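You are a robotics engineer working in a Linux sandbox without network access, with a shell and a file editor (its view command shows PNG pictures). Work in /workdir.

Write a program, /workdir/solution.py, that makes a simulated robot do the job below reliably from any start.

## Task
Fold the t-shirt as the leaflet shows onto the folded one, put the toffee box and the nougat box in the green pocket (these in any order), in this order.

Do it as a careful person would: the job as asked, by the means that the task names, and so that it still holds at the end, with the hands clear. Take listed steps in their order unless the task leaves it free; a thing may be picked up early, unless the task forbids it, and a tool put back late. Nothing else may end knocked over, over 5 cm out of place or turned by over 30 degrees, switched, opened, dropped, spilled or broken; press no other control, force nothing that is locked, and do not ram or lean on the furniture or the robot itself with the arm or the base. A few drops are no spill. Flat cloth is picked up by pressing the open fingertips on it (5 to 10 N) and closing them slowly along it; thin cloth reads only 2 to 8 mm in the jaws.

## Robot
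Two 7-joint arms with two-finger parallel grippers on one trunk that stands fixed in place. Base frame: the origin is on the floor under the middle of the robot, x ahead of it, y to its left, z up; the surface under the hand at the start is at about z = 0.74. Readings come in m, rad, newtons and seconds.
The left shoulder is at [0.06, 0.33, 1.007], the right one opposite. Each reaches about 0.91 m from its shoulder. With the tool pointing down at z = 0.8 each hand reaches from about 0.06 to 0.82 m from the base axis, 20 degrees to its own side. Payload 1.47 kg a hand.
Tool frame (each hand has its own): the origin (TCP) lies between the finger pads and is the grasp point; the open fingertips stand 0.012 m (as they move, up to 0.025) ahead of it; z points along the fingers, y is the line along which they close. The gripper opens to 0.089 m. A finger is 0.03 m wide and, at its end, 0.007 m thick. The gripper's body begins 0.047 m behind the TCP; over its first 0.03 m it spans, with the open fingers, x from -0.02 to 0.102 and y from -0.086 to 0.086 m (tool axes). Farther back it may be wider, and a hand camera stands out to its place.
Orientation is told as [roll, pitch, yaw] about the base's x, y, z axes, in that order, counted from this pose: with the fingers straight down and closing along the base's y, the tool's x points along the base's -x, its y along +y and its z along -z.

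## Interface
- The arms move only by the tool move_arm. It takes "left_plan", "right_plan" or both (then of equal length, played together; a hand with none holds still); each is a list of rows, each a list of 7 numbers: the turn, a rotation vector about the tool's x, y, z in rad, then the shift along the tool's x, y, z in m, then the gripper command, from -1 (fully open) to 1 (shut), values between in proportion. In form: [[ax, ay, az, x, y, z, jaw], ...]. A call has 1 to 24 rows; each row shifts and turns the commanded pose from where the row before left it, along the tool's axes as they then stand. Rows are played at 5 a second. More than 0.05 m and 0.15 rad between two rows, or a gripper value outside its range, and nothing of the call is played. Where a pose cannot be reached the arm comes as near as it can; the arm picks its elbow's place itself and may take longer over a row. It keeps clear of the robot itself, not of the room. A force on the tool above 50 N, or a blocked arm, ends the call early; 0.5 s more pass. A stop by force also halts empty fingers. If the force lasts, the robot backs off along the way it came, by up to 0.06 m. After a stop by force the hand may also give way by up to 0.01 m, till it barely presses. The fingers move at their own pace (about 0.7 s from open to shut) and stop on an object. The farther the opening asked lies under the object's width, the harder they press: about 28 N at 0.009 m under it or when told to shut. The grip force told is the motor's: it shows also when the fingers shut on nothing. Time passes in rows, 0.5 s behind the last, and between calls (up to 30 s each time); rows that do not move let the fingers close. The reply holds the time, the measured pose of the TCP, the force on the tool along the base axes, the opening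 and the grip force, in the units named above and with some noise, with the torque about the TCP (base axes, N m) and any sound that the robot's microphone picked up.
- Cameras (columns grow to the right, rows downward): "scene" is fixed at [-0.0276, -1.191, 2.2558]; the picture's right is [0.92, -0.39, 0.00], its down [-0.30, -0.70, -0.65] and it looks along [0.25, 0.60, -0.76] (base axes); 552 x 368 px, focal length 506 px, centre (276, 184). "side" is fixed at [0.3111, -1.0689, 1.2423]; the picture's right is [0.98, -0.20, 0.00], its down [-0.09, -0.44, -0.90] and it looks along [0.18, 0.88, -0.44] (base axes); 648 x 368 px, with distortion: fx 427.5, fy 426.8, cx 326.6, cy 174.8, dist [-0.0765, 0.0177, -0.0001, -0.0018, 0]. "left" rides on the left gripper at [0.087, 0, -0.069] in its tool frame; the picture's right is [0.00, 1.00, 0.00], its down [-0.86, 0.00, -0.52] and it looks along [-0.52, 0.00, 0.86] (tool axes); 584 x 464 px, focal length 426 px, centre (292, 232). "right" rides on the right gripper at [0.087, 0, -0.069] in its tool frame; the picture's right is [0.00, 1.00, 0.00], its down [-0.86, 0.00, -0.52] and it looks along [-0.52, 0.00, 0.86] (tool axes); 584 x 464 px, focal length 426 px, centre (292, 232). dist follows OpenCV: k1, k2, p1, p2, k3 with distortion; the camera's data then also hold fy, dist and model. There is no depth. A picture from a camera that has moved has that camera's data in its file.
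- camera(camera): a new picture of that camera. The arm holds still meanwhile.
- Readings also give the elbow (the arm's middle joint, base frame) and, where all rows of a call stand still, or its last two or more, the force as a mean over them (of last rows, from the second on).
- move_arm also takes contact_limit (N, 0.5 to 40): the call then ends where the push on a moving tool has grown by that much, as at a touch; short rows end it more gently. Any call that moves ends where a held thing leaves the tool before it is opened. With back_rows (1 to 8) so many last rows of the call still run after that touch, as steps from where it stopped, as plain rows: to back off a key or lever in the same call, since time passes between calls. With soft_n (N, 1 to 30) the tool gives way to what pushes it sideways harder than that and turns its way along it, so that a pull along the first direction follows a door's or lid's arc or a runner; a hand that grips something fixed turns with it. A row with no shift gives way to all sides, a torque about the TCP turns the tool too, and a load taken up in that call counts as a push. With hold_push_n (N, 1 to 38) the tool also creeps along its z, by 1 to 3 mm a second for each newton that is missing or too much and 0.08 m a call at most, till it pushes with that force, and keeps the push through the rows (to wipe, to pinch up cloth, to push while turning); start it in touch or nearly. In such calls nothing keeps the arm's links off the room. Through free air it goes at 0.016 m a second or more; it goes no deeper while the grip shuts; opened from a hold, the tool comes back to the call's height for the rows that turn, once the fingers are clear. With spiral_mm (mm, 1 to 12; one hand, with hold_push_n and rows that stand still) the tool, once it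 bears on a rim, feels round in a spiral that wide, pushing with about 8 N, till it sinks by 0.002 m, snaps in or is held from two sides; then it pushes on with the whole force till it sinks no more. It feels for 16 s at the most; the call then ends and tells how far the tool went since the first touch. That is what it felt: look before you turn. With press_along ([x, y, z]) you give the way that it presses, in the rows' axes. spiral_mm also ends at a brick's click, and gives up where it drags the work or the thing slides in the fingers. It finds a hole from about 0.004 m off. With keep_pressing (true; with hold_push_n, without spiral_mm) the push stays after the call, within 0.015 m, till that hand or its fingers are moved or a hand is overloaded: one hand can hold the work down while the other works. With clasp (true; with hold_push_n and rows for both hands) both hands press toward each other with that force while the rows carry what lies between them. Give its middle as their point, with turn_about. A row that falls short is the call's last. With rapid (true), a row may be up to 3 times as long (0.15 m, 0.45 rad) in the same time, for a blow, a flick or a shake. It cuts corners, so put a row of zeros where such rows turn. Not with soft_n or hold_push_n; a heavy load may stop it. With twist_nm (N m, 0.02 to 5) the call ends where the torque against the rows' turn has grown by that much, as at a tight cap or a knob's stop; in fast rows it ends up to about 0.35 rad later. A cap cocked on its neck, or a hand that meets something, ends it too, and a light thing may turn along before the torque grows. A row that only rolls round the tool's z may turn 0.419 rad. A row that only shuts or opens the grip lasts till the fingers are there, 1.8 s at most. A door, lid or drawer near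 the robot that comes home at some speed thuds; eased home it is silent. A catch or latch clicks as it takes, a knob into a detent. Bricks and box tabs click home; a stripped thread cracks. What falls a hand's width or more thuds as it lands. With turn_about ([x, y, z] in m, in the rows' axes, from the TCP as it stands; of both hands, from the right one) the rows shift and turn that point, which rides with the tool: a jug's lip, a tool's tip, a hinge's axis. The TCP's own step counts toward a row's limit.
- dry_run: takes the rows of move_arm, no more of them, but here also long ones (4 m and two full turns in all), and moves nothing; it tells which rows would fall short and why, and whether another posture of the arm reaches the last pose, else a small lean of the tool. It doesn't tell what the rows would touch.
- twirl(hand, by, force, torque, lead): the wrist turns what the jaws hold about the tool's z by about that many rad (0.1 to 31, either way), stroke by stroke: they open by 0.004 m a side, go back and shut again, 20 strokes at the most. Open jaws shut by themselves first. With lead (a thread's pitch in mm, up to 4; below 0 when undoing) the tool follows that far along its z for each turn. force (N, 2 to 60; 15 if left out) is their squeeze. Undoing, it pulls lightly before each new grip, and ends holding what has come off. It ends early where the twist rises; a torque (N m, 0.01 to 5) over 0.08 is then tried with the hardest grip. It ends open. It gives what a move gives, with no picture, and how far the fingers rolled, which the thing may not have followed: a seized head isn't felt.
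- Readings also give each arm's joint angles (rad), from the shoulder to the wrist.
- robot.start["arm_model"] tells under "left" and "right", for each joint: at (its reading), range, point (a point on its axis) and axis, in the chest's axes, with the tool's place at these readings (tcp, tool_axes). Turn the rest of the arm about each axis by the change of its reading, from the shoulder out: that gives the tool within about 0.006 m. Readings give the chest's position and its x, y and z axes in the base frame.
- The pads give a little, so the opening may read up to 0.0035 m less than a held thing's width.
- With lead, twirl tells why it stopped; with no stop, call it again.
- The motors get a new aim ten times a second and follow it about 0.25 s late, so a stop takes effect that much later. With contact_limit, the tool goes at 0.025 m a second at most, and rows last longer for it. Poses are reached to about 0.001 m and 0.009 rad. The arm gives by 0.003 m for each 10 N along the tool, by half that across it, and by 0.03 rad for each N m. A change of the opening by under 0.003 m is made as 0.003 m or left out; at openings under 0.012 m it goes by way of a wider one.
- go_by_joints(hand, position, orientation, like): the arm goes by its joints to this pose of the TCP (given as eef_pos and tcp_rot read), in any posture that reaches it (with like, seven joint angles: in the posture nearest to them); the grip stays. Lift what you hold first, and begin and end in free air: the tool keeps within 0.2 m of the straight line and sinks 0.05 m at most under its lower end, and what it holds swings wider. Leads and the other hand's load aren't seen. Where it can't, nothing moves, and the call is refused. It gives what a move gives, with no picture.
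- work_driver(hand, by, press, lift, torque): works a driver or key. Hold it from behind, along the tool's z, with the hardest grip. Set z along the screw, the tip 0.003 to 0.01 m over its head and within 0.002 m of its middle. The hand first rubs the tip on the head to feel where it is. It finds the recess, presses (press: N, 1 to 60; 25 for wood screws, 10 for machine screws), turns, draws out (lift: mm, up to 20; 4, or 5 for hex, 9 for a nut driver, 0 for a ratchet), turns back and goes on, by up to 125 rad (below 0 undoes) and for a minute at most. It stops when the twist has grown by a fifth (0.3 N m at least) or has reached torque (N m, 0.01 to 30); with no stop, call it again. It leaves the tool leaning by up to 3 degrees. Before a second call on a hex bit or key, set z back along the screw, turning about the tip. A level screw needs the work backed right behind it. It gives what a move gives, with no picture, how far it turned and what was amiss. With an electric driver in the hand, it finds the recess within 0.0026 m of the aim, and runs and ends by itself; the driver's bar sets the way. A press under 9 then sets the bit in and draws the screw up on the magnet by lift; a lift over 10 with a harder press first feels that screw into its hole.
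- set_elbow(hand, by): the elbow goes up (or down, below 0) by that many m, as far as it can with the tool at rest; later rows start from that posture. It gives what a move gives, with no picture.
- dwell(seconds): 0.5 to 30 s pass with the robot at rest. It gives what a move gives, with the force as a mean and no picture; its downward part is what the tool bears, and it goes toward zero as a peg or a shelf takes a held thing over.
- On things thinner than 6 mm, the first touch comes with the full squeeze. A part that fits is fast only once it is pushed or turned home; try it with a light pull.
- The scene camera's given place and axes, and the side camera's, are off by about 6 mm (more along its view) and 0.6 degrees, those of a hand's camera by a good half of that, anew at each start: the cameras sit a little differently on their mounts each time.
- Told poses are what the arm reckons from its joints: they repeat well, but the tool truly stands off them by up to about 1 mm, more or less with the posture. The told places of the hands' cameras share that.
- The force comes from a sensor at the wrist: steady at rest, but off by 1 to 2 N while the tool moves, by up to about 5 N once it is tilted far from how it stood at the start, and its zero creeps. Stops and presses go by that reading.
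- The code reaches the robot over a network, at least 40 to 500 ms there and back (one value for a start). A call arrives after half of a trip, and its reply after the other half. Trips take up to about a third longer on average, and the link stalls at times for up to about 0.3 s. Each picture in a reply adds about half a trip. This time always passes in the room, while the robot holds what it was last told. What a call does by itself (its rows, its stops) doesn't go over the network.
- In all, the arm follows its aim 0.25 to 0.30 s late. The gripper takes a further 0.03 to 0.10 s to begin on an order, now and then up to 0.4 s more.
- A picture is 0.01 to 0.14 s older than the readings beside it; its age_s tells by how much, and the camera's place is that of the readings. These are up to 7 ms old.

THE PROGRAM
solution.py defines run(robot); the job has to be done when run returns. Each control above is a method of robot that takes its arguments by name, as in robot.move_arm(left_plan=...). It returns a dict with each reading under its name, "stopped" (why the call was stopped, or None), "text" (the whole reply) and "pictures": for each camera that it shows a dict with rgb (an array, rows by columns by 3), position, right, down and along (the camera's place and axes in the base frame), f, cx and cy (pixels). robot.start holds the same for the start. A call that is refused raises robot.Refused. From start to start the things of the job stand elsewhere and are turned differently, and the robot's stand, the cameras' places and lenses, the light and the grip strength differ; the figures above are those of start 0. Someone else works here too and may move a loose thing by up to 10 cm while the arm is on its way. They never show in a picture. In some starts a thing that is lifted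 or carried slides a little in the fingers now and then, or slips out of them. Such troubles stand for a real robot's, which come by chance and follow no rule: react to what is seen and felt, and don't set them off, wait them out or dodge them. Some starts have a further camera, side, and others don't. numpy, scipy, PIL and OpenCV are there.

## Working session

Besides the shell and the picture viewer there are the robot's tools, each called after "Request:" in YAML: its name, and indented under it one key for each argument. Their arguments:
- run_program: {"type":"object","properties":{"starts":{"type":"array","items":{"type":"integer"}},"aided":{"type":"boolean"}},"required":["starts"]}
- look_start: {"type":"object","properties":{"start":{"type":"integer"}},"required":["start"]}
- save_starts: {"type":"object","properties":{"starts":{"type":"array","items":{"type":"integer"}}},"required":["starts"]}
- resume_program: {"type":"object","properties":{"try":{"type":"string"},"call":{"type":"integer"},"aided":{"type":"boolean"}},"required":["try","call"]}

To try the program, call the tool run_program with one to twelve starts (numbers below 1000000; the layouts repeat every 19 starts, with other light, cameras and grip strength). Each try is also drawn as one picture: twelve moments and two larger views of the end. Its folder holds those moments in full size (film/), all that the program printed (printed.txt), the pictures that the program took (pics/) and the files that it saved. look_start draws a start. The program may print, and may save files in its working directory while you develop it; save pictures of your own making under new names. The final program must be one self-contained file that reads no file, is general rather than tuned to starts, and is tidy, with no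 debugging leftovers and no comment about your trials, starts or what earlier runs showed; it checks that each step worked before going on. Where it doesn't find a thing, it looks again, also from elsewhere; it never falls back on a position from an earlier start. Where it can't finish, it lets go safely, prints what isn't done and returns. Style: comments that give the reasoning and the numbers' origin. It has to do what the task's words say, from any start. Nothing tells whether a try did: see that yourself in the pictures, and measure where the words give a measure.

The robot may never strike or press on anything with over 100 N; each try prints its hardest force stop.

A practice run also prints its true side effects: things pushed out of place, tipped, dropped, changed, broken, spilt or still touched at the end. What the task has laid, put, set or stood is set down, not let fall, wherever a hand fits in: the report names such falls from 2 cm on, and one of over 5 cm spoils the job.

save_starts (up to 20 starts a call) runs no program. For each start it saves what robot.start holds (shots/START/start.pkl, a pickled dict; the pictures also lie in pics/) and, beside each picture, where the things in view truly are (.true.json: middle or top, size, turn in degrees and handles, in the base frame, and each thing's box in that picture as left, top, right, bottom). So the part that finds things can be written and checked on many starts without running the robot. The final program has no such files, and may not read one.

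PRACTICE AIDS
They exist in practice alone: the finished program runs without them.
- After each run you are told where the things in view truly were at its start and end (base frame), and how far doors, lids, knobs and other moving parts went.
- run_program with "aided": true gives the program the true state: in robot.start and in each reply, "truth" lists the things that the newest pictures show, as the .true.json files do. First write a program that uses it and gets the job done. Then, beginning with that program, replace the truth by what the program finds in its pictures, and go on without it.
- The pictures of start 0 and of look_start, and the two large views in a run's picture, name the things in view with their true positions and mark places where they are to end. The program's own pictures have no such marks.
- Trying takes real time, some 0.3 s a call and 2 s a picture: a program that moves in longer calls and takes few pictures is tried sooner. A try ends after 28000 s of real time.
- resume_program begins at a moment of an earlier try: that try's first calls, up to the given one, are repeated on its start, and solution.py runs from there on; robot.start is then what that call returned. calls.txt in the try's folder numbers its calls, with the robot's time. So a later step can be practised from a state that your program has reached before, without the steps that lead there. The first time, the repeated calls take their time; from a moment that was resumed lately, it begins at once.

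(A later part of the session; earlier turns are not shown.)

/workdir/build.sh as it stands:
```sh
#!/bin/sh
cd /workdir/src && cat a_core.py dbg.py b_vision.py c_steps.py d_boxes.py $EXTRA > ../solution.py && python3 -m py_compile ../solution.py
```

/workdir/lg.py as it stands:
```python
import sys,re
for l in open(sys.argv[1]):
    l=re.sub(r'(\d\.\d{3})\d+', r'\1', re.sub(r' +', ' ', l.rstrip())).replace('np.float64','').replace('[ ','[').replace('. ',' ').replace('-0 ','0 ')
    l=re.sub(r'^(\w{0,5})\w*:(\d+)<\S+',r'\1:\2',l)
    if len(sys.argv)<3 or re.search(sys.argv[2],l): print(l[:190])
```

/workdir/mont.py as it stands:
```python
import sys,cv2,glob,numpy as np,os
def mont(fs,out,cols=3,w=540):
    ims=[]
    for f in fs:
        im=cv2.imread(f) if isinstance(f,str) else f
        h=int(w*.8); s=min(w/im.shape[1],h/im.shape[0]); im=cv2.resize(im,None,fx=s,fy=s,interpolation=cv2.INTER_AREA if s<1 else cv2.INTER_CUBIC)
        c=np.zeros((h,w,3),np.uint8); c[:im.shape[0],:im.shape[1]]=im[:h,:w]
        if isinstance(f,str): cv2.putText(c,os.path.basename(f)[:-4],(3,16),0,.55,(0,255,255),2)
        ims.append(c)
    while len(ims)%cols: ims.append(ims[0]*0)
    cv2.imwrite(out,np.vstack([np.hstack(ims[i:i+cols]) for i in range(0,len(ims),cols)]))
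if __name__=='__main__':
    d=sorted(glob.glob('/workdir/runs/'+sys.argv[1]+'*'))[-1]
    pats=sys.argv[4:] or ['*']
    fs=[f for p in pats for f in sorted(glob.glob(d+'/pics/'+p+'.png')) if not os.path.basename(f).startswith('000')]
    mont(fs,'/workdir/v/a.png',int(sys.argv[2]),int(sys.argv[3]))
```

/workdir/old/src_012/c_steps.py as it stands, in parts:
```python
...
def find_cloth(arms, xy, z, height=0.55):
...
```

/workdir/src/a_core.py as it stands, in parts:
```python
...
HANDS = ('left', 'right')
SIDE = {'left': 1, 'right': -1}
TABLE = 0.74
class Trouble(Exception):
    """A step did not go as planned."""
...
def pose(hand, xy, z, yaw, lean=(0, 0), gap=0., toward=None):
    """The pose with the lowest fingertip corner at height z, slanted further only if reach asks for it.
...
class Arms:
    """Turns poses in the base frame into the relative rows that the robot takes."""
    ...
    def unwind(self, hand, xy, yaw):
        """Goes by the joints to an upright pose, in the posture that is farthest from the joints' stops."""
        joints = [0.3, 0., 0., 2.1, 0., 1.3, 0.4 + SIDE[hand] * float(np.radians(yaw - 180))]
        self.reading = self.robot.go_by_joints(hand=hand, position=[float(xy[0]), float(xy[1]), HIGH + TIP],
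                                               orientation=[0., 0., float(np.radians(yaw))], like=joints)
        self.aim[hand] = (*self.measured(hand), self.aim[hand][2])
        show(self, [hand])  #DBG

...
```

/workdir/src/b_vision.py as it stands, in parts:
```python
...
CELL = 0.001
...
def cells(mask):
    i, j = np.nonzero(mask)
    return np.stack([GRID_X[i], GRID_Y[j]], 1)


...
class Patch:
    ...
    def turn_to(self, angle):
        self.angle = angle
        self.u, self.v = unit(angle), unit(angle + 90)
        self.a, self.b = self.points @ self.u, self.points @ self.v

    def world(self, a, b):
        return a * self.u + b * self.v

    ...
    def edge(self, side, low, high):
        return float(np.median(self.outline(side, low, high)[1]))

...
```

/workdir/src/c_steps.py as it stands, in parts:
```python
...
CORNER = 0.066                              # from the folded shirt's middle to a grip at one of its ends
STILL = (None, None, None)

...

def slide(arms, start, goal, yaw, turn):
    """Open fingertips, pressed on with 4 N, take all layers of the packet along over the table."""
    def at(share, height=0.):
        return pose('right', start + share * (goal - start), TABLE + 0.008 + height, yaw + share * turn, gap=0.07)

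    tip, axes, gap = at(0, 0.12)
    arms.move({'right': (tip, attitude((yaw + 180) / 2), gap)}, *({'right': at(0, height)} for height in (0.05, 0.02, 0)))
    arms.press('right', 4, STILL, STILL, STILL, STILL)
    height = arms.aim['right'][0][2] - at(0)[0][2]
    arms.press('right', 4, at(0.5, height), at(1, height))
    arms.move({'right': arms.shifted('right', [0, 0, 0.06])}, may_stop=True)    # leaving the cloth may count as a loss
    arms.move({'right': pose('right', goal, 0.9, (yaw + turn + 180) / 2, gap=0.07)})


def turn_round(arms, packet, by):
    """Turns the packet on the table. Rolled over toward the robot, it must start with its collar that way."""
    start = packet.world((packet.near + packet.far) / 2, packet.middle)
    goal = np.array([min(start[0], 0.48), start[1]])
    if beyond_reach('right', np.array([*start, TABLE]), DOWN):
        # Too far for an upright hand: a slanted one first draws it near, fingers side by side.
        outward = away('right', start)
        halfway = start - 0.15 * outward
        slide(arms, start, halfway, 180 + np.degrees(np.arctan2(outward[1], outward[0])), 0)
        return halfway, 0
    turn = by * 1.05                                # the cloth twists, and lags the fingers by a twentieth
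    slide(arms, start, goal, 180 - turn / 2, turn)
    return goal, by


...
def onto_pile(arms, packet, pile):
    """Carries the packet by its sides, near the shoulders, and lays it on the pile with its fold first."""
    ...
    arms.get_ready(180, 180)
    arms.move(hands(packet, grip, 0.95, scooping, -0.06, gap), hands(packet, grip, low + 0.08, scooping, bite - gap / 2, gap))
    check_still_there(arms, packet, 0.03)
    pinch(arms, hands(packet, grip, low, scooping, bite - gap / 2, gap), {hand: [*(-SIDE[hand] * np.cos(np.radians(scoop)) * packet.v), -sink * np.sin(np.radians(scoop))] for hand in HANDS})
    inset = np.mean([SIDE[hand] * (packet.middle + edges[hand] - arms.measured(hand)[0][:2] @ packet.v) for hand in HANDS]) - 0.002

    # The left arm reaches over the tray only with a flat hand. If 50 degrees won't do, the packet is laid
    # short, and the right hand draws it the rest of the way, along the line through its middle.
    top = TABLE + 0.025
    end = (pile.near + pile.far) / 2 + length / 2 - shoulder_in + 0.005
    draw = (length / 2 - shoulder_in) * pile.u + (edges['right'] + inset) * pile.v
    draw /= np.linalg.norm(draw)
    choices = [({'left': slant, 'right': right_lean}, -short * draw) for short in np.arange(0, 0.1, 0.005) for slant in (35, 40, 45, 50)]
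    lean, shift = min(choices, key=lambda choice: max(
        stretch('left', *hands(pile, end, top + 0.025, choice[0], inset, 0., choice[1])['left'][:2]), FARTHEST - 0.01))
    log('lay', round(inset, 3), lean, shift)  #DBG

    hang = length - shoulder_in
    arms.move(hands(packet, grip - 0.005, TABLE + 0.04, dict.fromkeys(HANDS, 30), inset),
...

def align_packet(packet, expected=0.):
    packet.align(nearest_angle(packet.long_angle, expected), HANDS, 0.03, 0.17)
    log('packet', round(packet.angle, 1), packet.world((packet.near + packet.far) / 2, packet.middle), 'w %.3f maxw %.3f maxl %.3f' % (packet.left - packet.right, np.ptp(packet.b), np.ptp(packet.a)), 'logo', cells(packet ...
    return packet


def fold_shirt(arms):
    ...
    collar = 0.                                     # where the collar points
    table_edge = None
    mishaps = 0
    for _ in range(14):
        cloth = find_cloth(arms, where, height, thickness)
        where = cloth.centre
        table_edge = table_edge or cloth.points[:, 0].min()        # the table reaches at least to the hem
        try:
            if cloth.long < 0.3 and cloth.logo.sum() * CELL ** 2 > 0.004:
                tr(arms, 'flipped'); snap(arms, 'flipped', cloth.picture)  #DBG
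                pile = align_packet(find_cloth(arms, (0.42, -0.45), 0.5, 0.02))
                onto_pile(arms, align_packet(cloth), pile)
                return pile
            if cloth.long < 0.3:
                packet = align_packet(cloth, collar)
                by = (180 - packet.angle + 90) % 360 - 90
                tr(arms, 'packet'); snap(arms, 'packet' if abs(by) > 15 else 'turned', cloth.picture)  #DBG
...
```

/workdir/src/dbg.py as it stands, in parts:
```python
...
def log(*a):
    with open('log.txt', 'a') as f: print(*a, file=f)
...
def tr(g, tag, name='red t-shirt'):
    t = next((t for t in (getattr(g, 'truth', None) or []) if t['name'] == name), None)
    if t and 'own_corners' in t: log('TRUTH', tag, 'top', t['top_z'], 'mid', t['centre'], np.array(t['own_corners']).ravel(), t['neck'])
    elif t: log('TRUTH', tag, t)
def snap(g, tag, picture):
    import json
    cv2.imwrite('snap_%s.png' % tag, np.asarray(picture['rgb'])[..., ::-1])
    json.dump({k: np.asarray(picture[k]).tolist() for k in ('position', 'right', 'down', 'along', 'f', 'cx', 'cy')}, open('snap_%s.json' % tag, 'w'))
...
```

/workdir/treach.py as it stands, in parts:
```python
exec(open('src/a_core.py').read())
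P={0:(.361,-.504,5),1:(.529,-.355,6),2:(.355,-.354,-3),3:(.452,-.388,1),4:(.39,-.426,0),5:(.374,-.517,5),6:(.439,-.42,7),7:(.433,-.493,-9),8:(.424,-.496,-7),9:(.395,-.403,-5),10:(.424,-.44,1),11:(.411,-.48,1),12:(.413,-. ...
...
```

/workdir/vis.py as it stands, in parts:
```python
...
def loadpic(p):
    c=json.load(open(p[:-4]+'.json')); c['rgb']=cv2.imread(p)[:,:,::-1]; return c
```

Request:
resume_program:
  try: "021_start15"
  call: 64
  aided: true

```text
start 15: the program ran to its end; ended at 203 s after 24 calls; force stops 0; side effects: none; picture: runs/022_start15/film.png
truly, at the start (base frame, m): red t-shirt middle [0.451, -0.08, 0.742], its own corners (two of the hem, then the upper outer ends) [[0.22, 0.087, 0.742], [0.22, -0.246, 0.742], [0.566, -0.332, 0.743], [0.566, 0.173, 0.743]], the middle of its top edge [0.654, -0.08, 0.742], 100% lying open; toffee box middle [0.43, 0.218, 0.751], turned -171.0 degrees; green pocket top [0.55, -0.513, 0.744], turned -95.0 degrees; nougat box middle [0.343, 0.15, 0.75], turned -100.0 degrees; folded red t-shirt middle [0.371, -0.495, 0.754], turned -96.0 degrees; gift tray middle [0.409, -0.5, 0.754], turned -95.0 degrees; folding leaflet middle [0.764, -0.446, 0.873], turned -86.0 degrees
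truly, at the end (base frame, m): red t-shirt middle [0.362, -0.49, 0.78], its own corners (two of the hem, then the upper outer ends) [[0.451, -0.467, 0.766], [0.463, -0.528, 0.769], [0.378, -0.437, 0.776], [0.395, -0.548, 0.788]], the middle of its top edge [0.471, -0.498, 0.766], 24% lying open; toffee box middle [0.43, 0.218, 0.751], turned -171.0 degrees; green pocket top [0.55, -0.513, 0.744], turned -95.0 degrees; nougat box middle [0.343, 0.15, 0.75], turned -100.0 degrees; folded red t-shirt middle [0.371, -0.495, 0.754], turned -96.0 degrees; gift tray middle [0.409, -0.5, 0.754], turned -95.0 degrees
```

Request:
resume_program:
  try: "021_start15"
  call: 64
  aided: true

```text
start 15: the program ran to its end; ended at 202 s after 24 calls; force stops 0; side effects: none; picture: runs/023_start15/film.png
truly, at the start (base frame, m): red t-shirt middle [0.451, -0.08, 0.742], its own corners (two of the hem, then the upper outer ends) [[0.22, 0.087, 0.742], [0.22, -0.246, 0.742], [0.566, -0.332, 0.743], [0.566, 0.173, 0.743]], the middle of its top edge [0.654, -0.08, 0.742], 100% lying open; toffee box middle [0.43, 0.218, 0.751], turned -171.0 degrees; green pocket top [0.55, -0.513, 0.744], turned -95.0 degrees; nougat box middle [0.343, 0.15, 0.75], turned -100.0 degrees; folded red t-shirt middle [0.371, -0.495, 0.754], turned -96.0 degrees; gift tray middle [0.409, -0.5, 0.754], turned -95.0 degrees; folding leaflet middle [0.764, -0.446, 0.873], turned -86.0 degrees
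truly, at the end (base frame, m): red t-shirt middle [0.354, -0.503, 0.785], its own corners (two of the hem, then the upper outer ends) [[0.42, -0.503, 0.775], [0.43, -0.567, 0.766], [0.325, -0.497, 0.769], [0.399, -0.548, 0.798]], the middle of its top edge [0.475, -0.506, 0.766], 26% lying open; toffee box middle [0.43, 0.218, 0.751], turned -171.0 degrees; green pocket top [0.55, -0.513, 0.744], turned -95.0 degrees; nougat box middle [0.343, 0.15, 0.75], turned -100.0 degrees; folded red t-shirt middle [0.371, -0.495, 0.754], turned -96.0 degrees; gift tray middle [0.409, -0.5, 0.754], turned -95.0 degrees
```

Request:
resume_program:
  try: "021_start0"
  call: 64
  aided: true

```text
start 0: the program ran to its end; ended at 197 s after 24 calls; force stops 0; side effects: none; picture: runs/024_start0/film.png
truly, at the start (base frame, m): red t-shirt middle [0.451, -0.03, 0.742], its own corners (two of the hem, then the upper outer ends) [[0.219, 0.137, 0.742], [0.22, -0.196, 0.742], [0.566, -0.282, 0.743], [0.566, 0.223, 0.743]], the middle of its top edge [0.654, -0.03, 0.742], 100% lying open; toffee box middle [0.327, 0.28, 0.751], turned 23.0 degrees; green pocket top [0.54, -0.488, 0.744], turned -84.0 degrees; nougat box middle [0.463, 0.385, 0.75], turned 177.0 degrees; gift tray middle [0.399, -0.501, 0.754], turned -84.0 degrees; folded red t-shirt middle [0.361, -0.504, 0.754], turned -85.0 degrees
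truly, at the end (base frame, m): red t-shirt middle [0.354, -0.506, 0.779], its own corners (two of the hem, then the upper outer ends) [[0.404, -0.455, 0.766], [0.457, -0.548, 0.772], [0.36, -0.46, 0.775], [0.396, -0.553, 0.782]], the middle of its top edge [0.467, -0.5, 0.766], 27% lying open; toffee box middle [0.327, 0.28, 0.751], turned 23.0 degrees; green pocket top [0.54, -0.488, 0.744], turned -84.0 degrees; nougat box middle [0.463, 0.385, 0.75], turned 177.0 degrees; folded red t-shirt middle [0.361, -0.504, 0.754], turned -85.0 degrees; gift tray middle [0.399, -0.501, 0.754], turned -84.0 degrees
```

```bash
cd /workdir && cat > rr.py <<'E'
import sys,glob,re,vis,cv2,numpy as np
from mont import mont
ims=[]
for r in sys.argv[2:]:
    d=glob.glob(f'runs/{r}_start*')[0]; L=open(d+'/log.txt').read()
    print(d[5:],re.search(r'variant (.*)',L)[1]); 
    for l in L.split('\n'):
        if re.match('TRUTH (lifted|final)|TROUBLE|MISHAP',l): print('   ',re.sub(' +',' ',l)[:120])
    print('   ',[re.search(r'(0\.7\d*) *\] err.* gap ([\d.]+)',l).groups() for l in L.split('\n') if re.match(r'pinch:\d+<onto',l)][-4:],[l for l in L.split('\n') if l.startswith('packet')][-1][:60])
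    for tag in sys.argv[1].split(','):
        try: p=vis.loadpic(f'{d}/snap_{tag}.png')
        except Exception: continue
        im=p['rgb'][...,::-1].copy()
        if tag in('final','flipped'): c=p['position']; im=vis.top(p,.78,c[0]-.17,c[0]+.17,c[1]-.17,c[1]+.17,.0008,False)
        cv2.putText(im,r+' '+tag,(3,16),0,.55,(0,255,255),2); ims.append(im)
mont(ims,'v/a.png',min(len(ims),3 if len(ims) in(3,5,6) else 4),400)
E
python3 rr.py final 022 023 024
```

```text
022_start15 {'fin': (0.052, 0.042, 0.075, 18, 0)}
    TRUTH lifted top 0.955 mid [0.32, -0.078, 0.901] [ 0.406 -0.063 0.889 0.4 -0.131 0.902 0.328 -0.033 0.92 0.331 -0.131 0.
    TRUTH final top 0.802 mid [0.362, -0.49, 0.78] [ 0.451 -0.467 0.766 0.463 -0.528 0.769 0.378 -0.437 0.776 0.395 -0.548 0
    [('0.747', '0.0525'), ('0.747', '0.0522'), ('0.746', '0.0077'), ('0.749', '0.0077')] packet -3.9 [ 0.376 -0.489] w 0.181 maxw 0.188 maxl 0.220 lo
023_start15 {'fin': (0.044, 0.034, 0.075, 28, 1)}
    TRUTH lifted top 0.946 mid [0.326, -0.096, 0.874] [ 0.426 -0.174 0.743 0.394 -0.15 0.886 0.358 -0.095 0.818 0.334 -0.133
    TRUTH final top 0.826 mid [0.354, -0.503, 0.785] [ 0.42 -0.503 0.775 0.43 -0.567 0.766 0.325 -0.497 0.769 0.399 -0.548 0
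    [('0.75', '0.0444'), ('0.75', '0.0444'), ('0.746', '0.0066'), ('0.747', '0.0073')] packet -1.6 [ 0.374 -0.495] w 0.178 maxw 0.186 maxl 0.235 lo
024_start0 {'fin': (0.044, 0.034, 0.075, 28, 1)}
    TRUTH lifted top 0.961 mid [0.319, -0.024, 0.903] [ 0.377 0.015 0.881 0.397 -0.087 0.917 0.322 0.011 0.909 0.337 -0.075 
    TRUTH final top 0.808 mid [0.354, -0.506, 0.779] [ 0.404 -0.455 0.766 0.457 -0.548 0.772 0.36 -0.46 0.775 0.396 -0.553 0
    [('0.751', '0.0439'), ('0.751', '0.0444'), ('0.75', '0.0055'), ('0.748', '0.0072')] packet 6.4 [ 0.366 -0.501] w 0.193 maxw 0.199 maxl 0.224 log
```

View /workdir/v/a.png

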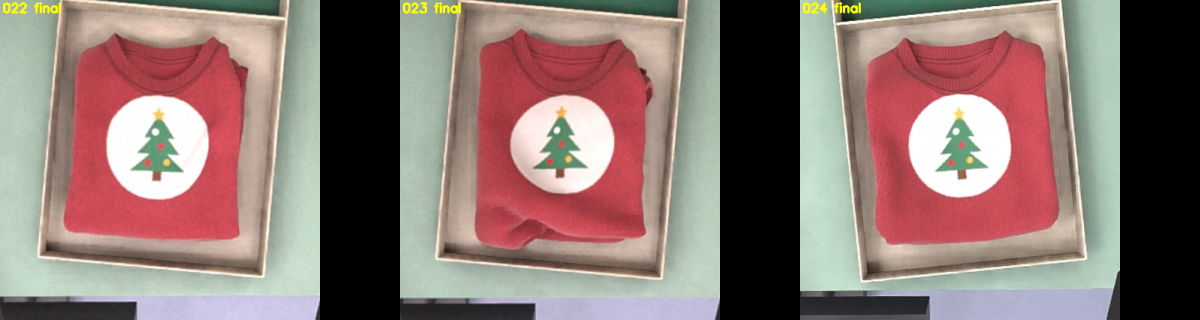

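```bash
cd /workdir && cat > queue.txt <<'E'
dict(fin=(.062,.052,.075,18,0.5))
dict(fin=(.054,.045,.075,20,0.5))
dict(fin=(.062,.052,.085,18,0.5))
E
```

```text
(no output)
```

Request:
resume_program:
  try: "021_start15"
  call: 64
  aided: true

```text
start 15: the program ran to its end; ended at 203 s after 24 calls; force stops 0; side effects: none; picture: runs/025_start15/film.png
truly, at the start (base frame, m): red t-shirt middle [0.451, -0.08, 0.742], its own corners (two of the hem, then the upper outer ends) [[0.22, 0.087, 0.742], [0.22, -0.246, 0.742], [0.566, -0.332, 0.743], [0.566, 0.173, 0.743]], the middle of its top edge [0.654, -0.08, 0.742], 100% lying open; toffee box middle [0.43, 0.218, 0.751], turned -171.0 degrees; green pocket top [0.55, -0.513, 0.744], turned -95.0 degrees; nougat box middle [0.343, 0.15, 0.75], turned -100.0 degrees; folded red t-shirt middle [0.371, -0.495, 0.754], turned -96.0 degrees; gift tray middle [0.409, -0.5, 0.754], turned -95.0 degrees; folding leaflet middle [0.764, -0.446, 0.873], turned -86.0 degrees
truly, at the end (base frame, m): red t-shirt middle [0.365, -0.492, 0.78], its own corners (two of the hem, then the upper outer ends) [[0.463, -0.476, 0.766], [0.465, -0.529, 0.769], [0.38, -0.439, 0.78], [0.398, -0.549, 0.786]], the middle of its top edge [0.473, -0.498, 0.766], 25% lying open; toffee box middle [0.43, 0.218, 0.751], turned -171.0 degrees; green pocket top [0.55, -0.513, 0.744], turned -95.0 degrees; nougat box middle [0.343, 0.15, 0.75], turned -100.0 degrees; folded red t-shirt middle [0.371, -0.495, 0.754], turned -96.0 degrees; gift tray middle [0.409, -0.5, 0.754], turned -95.0 degrees
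```

Request:
resume_program:
  try: "021_start0"
  call: 64
  aided: true

```text
start 0: the program ran to its end; ended at 197 s after 24 calls; force stops 0; side effects: none; picture: runs/026_start0/film.png
truly, at the start (base frame, m): red t-shirt middle [0.451, -0.03, 0.742], its own corners (two of the hem, then the upper outer ends) [[0.219, 0.137, 0.742], [0.22, -0.196, 0.742], [0.566, -0.282, 0.743], [0.566, 0.223, 0.743]], the middle of its top edge [0.654, -0.03, 0.742], 100% lying open; toffee box middle [0.327, 0.28, 0.751], turned 23.0 degrees; green pocket top [0.54, -0.488, 0.744], turned -84.0 degrees; nougat box middle [0.463, 0.385, 0.75], turned 177.0 degrees; gift tray middle [0.399, -0.501, 0.754], turned -84.0 degrees; folded red t-shirt middle [0.361, -0.504, 0.754], turned -85.0 degrees
truly, at the end (base frame, m): red t-shirt middle [0.353, -0.509, 0.779], its own corners (two of the hem, then the upper outer ends) [[0.394, -0.477, 0.766], [0.452, -0.547, 0.77], [0.358, -0.46, 0.775], [0.393, -0.553, 0.785]], the middle of its top edge [0.465, -0.502, 0.766], 27% lying open; toffee box middle [0.327, 0.28, 0.751], turned 23.0 degrees; green pocket top [0.54, -0.488, 0.744], turned -84.0 degrees; nougat box middle [0.463, 0.385, 0.75], turned 177.0 degrees; folded red t-shirt middle [0.361, -0.504, 0.754], turned -85.0 degrees; gift tray middle [0.399, -0.501, 0.754], turned -84.0 degrees
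```

Request:
resume_program:
  try: "021_start0"
  call: 64
  aided: true

```text
start 0: the program ran to its end; ended at 198 s after 24 calls; force stops 0; side effects: none; picture: runs/027_start0/film.png
truly, at the start (base frame, m): red t-shirt middle [0.451, -0.03, 0.742], its own corners (two of the hem, then the upper outer ends) [[0.219, 0.137, 0.742], [0.22, -0.196, 0.742], [0.566, -0.282, 0.743], [0.566, 0.223, 0.743]], the middle of its top edge [0.654, -0.03, 0.742], 100% lying open; toffee box middle [0.327, 0.28, 0.751], turned 23.0 degrees; green pocket top [0.54, -0.488, 0.744], turned -84.0 degrees; nougat box middle [0.463, 0.385, 0.75], turned 177.0 degrees; gift tray middle [0.399, -0.501, 0.754], turned -84.0 degrees; folded red t-shirt middle [0.361, -0.504, 0.754], turned -85.0 degrees
truly, at the end (base frame, m): red t-shirt middle [0.356, -0.505, 0.78], its own corners (two of the hem, then the upper outer ends) [[0.404, -0.475, 0.766], [0.456, -0.545, 0.77], [0.361, -0.458, 0.774], [0.397, -0.548, 0.791]], the middle of its top edge [0.465, -0.495, 0.766], 27% lying open; toffee box middle [0.327, 0.28, 0.751], turned 23.0 degrees; green pocket top [0.54, -0.488, 0.744], turned -84.0 degrees; nougat box middle [0.463, 0.385, 0.75], turned 177.0 degrees; folded red t-shirt middle [0.361, -0.504, 0.754], turned -85.0 degrees; gift tray middle [0.399, -0.501, 0.754], turned -84.0 degrees
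```

```bash
cd /workdir && python3 rr.py final,lifted 025 026 027
```

```text
025_start15 {'fin': (0.062, 0.052, 0.075, 18, 0.5)}
    TRUTH lifted top 0.959 mid [0.32, -0.078, 0.906] [ 0.408 -0.06 0.898 0.403 -0.122 0.912 0.325 -0.036 0.926 0.334 -0.127 
    TRUTH final top 0.804 mid [0.365, -0.492, 0.78] [ 0.463 -0.476 0.766 0.465 -0.529 0.769 0.38 -0.439 0.78 0.398 -0.549 0.
    [('0.747', '0.0619'), ('0.747', '0.0616'), ('0.746', '0.008'), ('0.749', '0.0101')] packet -3.7 [ 0.378 -0.49 ] w 0.180 maxw 0.188 maxl 0.222 lo
026_start0 {'fin': (0.054, 0.045, 0.075, 20, 0.5)}
    TRUTH lifted top 0.964 mid [0.315, -0.026, 0.909] [ 0.355 0.005 0.891 0.395 -0.08 0.919 0.321 0.017 0.915 0.335 -0.072 0
    TRUTH final top 0.807 mid [0.353, -0.509, 0.779] [ 0.394 -0.477 0.766 0.452 -0.547 0.77 0.358 -0.46 0.775 0.393 -0.553 0
    [('0.748', '0.0535'), ('0.747', '0.0545'), ('0.751', '0.0089'), ('0.75', '0.0096')] packet 5.8 [ 0.365 -0.504] w 0.191 maxw 0.196 maxl 0.223 log
027_start0 {'fin': (0.062, 0.052, 0.085, 18, 0.5)}
    TRUTH lifted top 0.954 mid [0.31, -0.024, 0.906] [ 0.36 0.003 0.888 0.394 -0.081 0.91 0.317 0.015 0.909 0.336 -0.069 0.9
    TRUTH final top 0.806 mid [0.356, -0.505, 0.78] [ 0.404 -0.475 0.766 0.456 -0.545 0.77 0.361 -0.458 0.774 0.397 -0.548 0
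    [('0.747', '0.0617'), ('0.747', '0.0619'), ('0.749', '0.0103'), ('0.749', '0.0113')] packet 7.1 [ 0.365 -0.5  ] w 0.190 maxw 0.196 maxl 0.221 log
```

View /workdir/v/a.png

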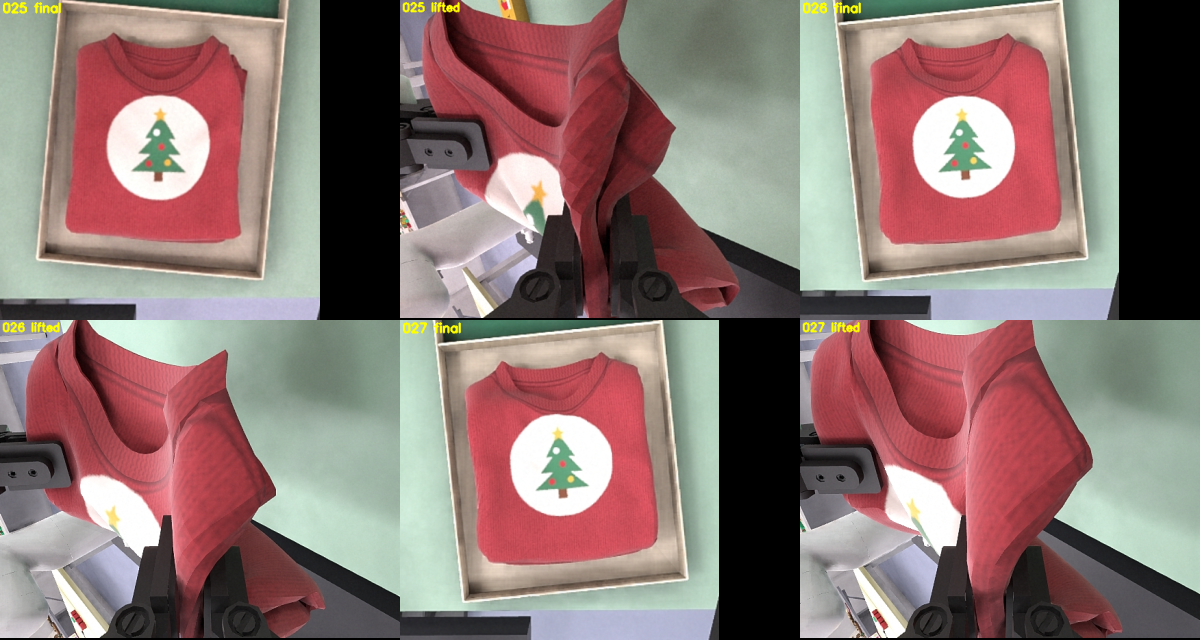

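```bash
cd /workdir && ls runs/021_start9/film | tr '\n' ' '; python3 - <<'E'
import cv2,glob,numpy as np
im=cv2.imread('/workdir/runs/021_start9/film.png'); print(im.shape)
E
```

```text
00_0s.png 01_16s.png 02_41s.png 03_66s.png 04_84s.png 05_105s.png 06_125s.png 07_152s.png 08_180s.png 09_227s.png 10_266s.png 11_305s.png (1000, 1280, 3)
```

View /workdir/runs/021_start9/film.png

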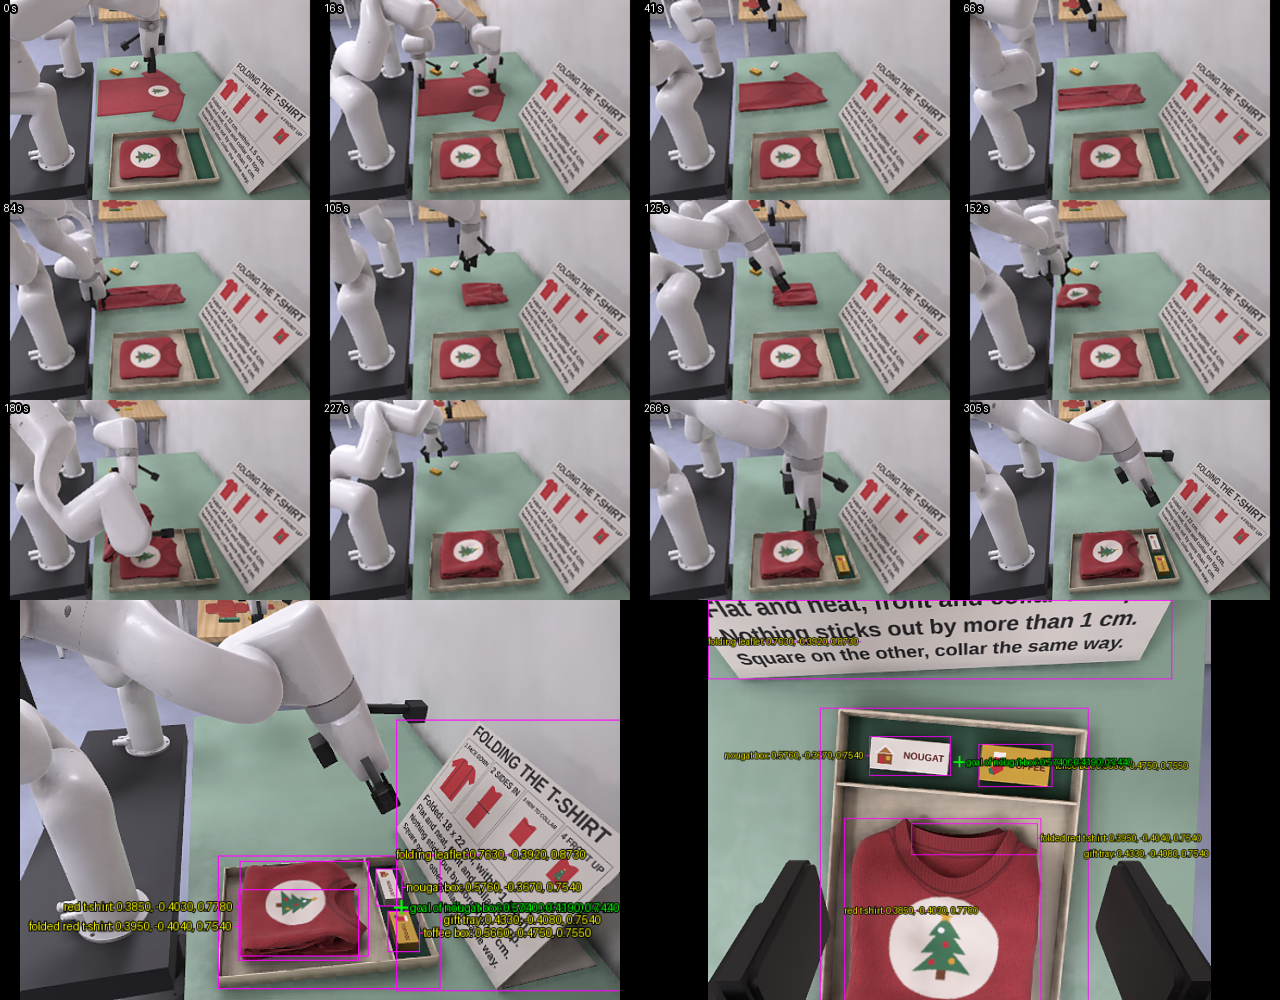

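```bash
cd /workdir && python3 - <<'E'
p='src/a_core.py'; s=open(p).read()
s=s.replace('''        joints = [0.3, 0., 0., 2.1,''','''        if self.aim[hand][0][2] < TABLE + 0.12:                         # on this way the tool may sink by 0.05
            raise Trouble('an arm cannot rise from the table')
        joints = [0.3, 0., 0., 2.1,''')
open(p,'w').write(s)

p='src/c_steps.py'; s=open(p).read()
s=s.replace("""def slide(arms, start, goal, yaw, turn):
    \"\"\"Open fingertips, pressed on with 4 N, take all layers of the packet along over the table.\"\"\"
    def at(share, height=0.):
        return pose('right', start + share * (goal - start), TABLE + 0.008 + height, yaw + share * turn, gap=0.07)
""","""def slide(arms, start, goal, yaw, turn=0., floor=TABLE):
    \"\"\"Open fingertips, pressed on with 4 N, take all layers of the packet along over what it lies on.\"\"\"
    def at(share, height=0.):
        return pose('right', start + share * (goal - start), floor + 0.008 + height, yaw + share * turn, gap=0.07)
""")
s=s.replace("np.arctan2(outward[1], outward[0])), 0)","np.arctan2(outward[1], outward[0])))")
s=s.replace("""    top = TABLE + 0.025
    end = (pile.near + pile.far) / 2 + length / 2 - shoulder_in + 0.005
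""","""    top = PILE
    end = (pile.near + pile.far) / 2 + length / 2 - shoulder_in + 0.001
""")
s=s.replace("STILL = (None, None, None)","PILE = TABLE + 0.025                        # the top of the folded one, in the tray\nSTILL = (None, None, None)")
s=s.replace('''def align_packet(''','''def square_up(arms, pile):
    """Checks the shirt on the pile, and slides it over if it is off. Tells whether it then lies as it should."""
    for attempt in range(3):
        both = find_cloth(arms, pile.centre, 0.48, 0.033)
        both.turn_to(pile.angle)
        tr(arms, 'final'); snap(arms, 'final', both.picture)  #DBG
        # Shirt and pile have one outline: what it has gained on a side is the shirt's overhang there.
        left, right = (SIDE[side] * (both.edge(side, pile.near + 0.03, pile.far - 0.04) - getattr(pile, side)) for side in HANDS)
        far, near = both.a.max() - pile.far, pile.near - both.a.min()
        off = pile.world(far - near, left - right)
        log('overhang', np.array([left, right, far, near]), off, 'w %.3f l %.3f' % (np.ptp(both.b), np.ptp(both.a)))  #DBG
        if np.linalg.norm(off) < 0.015 or attempt == 2:
            return shows_front(both) and max(left, right, far, near) < 0.025
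        middle = cells(both.logo).mean(0) if shows_front(both) else both.centre
        slide(arms, middle, middle - off, 180 + pile.angle, floor=PILE)


def shows_front(packet):
    """The white print on the chest is 0.11 across."""
    return packet.logo.sum() * CELL ** 2 > 0.004


def align_packet(''')
s=s.replace("cloth.long < 0.3 and cloth.logo.sum() * CELL ** 2 > 0.004:","cloth.long < 0.3 and shows_front(cloth):")
open(p,'w').write(s)
E
cat > src/x2.py <<'E'
def next_variant():
    import fcntl
    with open('/workdir/queue.txt', 'r+') as f:
        fcntl.flock(f, fcntl.LOCK_EX); L = f.read().strip().split('\n'); f.seek(0); f.truncate(); f.write('\n'.join(L[1:]) + '\n')
    return eval(L[0])
def run(robot):
    global V
    V = next_variant(); log('variant', V)
    arms = Arms(robot)
    try:
        packet = align_packet(find_cloth(arms, (0.32, -0.05), 0.46, 0.013))
        pile = align_packet(find_cloth(arms, (0.42, -0.45), 0.5, 0.02))
        import copy
        fake = copy.copy(pile); fake.middle += V['off'][1]; fake.near += V['off'][0]; fake.far += V['off'][0]
        onto_pile(arms, packet, fake)
        log(square_up(arms, pile)); tr(arms, 'pile', 'folded red t-shirt')
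    except (Trouble, robot.Refused) as trouble:
        print(str(trouble)[:80]); log('TROUBLE', trouble)
E
cat > queue.txt <<'E'
dict(fin=(.058,.048,.075,18,0.5),off=(-.012,.022))
E
EXTRA=x2.py ./build.sh
```

```text
(no output)
```

Request:
resume_program:
  try: "021_start15"
  call: 64
  aided: true

```text
start 15: the program ran to its end; ended at 211 s after 31 calls; force stops 0; side effects: none; picture: runs/028_start15/film.png
truly, at the start (base frame, m): red t-shirt middle [0.451, -0.08, 0.742], its own corners (two of the hem, then the upper outer ends) [[0.22, 0.087, 0.742], [0.22, -0.246, 0.742], [0.566, -0.332, 0.743], [0.566, 0.173, 0.743]], the middle of its top edge [0.654, -0.08, 0.742], 100% lying open; toffee box middle [0.43, 0.218, 0.751], turned -171.0 degrees; green pocket top [0.55, -0.513, 0.744], turned -95.0 degrees; nougat box middle [0.343, 0.15, 0.75], turned -100.0 degrees; folded red t-shirt middle [0.371, -0.495, 0.754], turned -96.0 degrees; gift tray middle [0.409, -0.5, 0.754], turned -95.0 degrees; folding leaflet middle [0.764, -0.446, 0.873], turned -86.0 degrees
truly, at the end (base frame, m): red t-shirt middle [0.357, -0.483, 0.779], its own corners (two of the hem, then the upper outer ends) [[0.451, -0.473, 0.766], [0.456, -0.518, 0.769], [0.375, -0.431, 0.774], [0.388, -0.543, 0.783]], the middle of its top edge [0.467, -0.497, 0.766], 25% lying open; toffee box middle [0.43, 0.218, 0.751], turned -171.0 degrees; green pocket top [0.55, -0.513, 0.744], turned -95.0 degrees; nougat box middle [0.343, 0.15, 0.75], turned -100.0 degrees; folded red t-shirt middle [0.373, -0.497, 0.754], turned -96.0 degrees; gift tray middle [0.409, -0.5, 0.754], turned -95.0 degrees
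```

```bash
cd /workdir && python3 rr.py final 028; grep -E "^(overhang|True|False|TRUTH pile)" runs/028*/log.txt | cut -c1-150; python3 lg.py runs/028*/log.txt '^slide' | cut -c1-90
```

```text
028_start15 {'fin': (0.058, 0.048, 0.075, 18, 0.5), 'off': (-0.012, 0.022)}
    TRUTH lifted top 0.956 mid [0.318, -0.077, 0.905] [ 0.405 -0.064 0.895 0.4 -0.128 0.903 0.328 -0.03 0.923 0.332 -0.129 0
    TRUTH final top 0.802 mid [0.351, -0.472, 0.78] [ 0.448 -0.466 0.767 0.45 -0.511 0.769 0.37 -0.42 0.779 0.381 -0.527 0.7
    TRUTH final top 0.802 mid [0.357, -0.483, 0.779] [ 0.451 -0.473 0.766 0.456 -0.518 0.769 0.375 -0.431 0.774 0.388 -0.543
    [('0.747', '0.0584'), ('0.747', '0.0581'), ('0.746', '0.0073'), ('0.748', '0.0084')] packet -4.7 [ 0.373 -0.494] w 0.177 maxw 0.181 maxl 0.220 lo
overhang [ 0.029 -0.003 -0.005  0.013] [-0.015  0.033] w 0.206 l 0.228
overhang [ 0.012 -0.002  0.002  0.004] [-0.001  0.013] w 0.194 l 0.226
True
TRUTH pile {'name': 'folded red t-shirt', 'centre': [0.373, -0.497, 0.754], 'size': [0.189, 0.229, 0.021], 'yaw': -96.0, 'tilt': 0, 'foot_top_z': [0.7
slide:586 r t 205.1 [0.353 -0.467 0.773] err [0 1 -0.] F [0.2, 0.3, 2.1] gap 0.07 0.4 clea
slide:587 r t 206.6 [0.353 -0.467 0.771] err [0 1 -2.] F [0.0, 0.5, 3.1] gap 0.07 0.2 clea
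slide:589 r t 207.6 [0.368 -0.5 0.77 ] err [0 1 0.] F [-0.5, 2.2, 2.0] gap 0.07 0.4 clear 
slide:590 r t 208.7 [0.367 -0.501 0.83 ] err [-1 0 0.] F [0.1, 0.1, -0.1] gap 0.07 0.0 cle
slide:591 r t 209.7 [0.368 -0.501 0.901] err [0 0 1.] F [0.5, -0.3, -0.1] gap 0.07 0.0 cle
```

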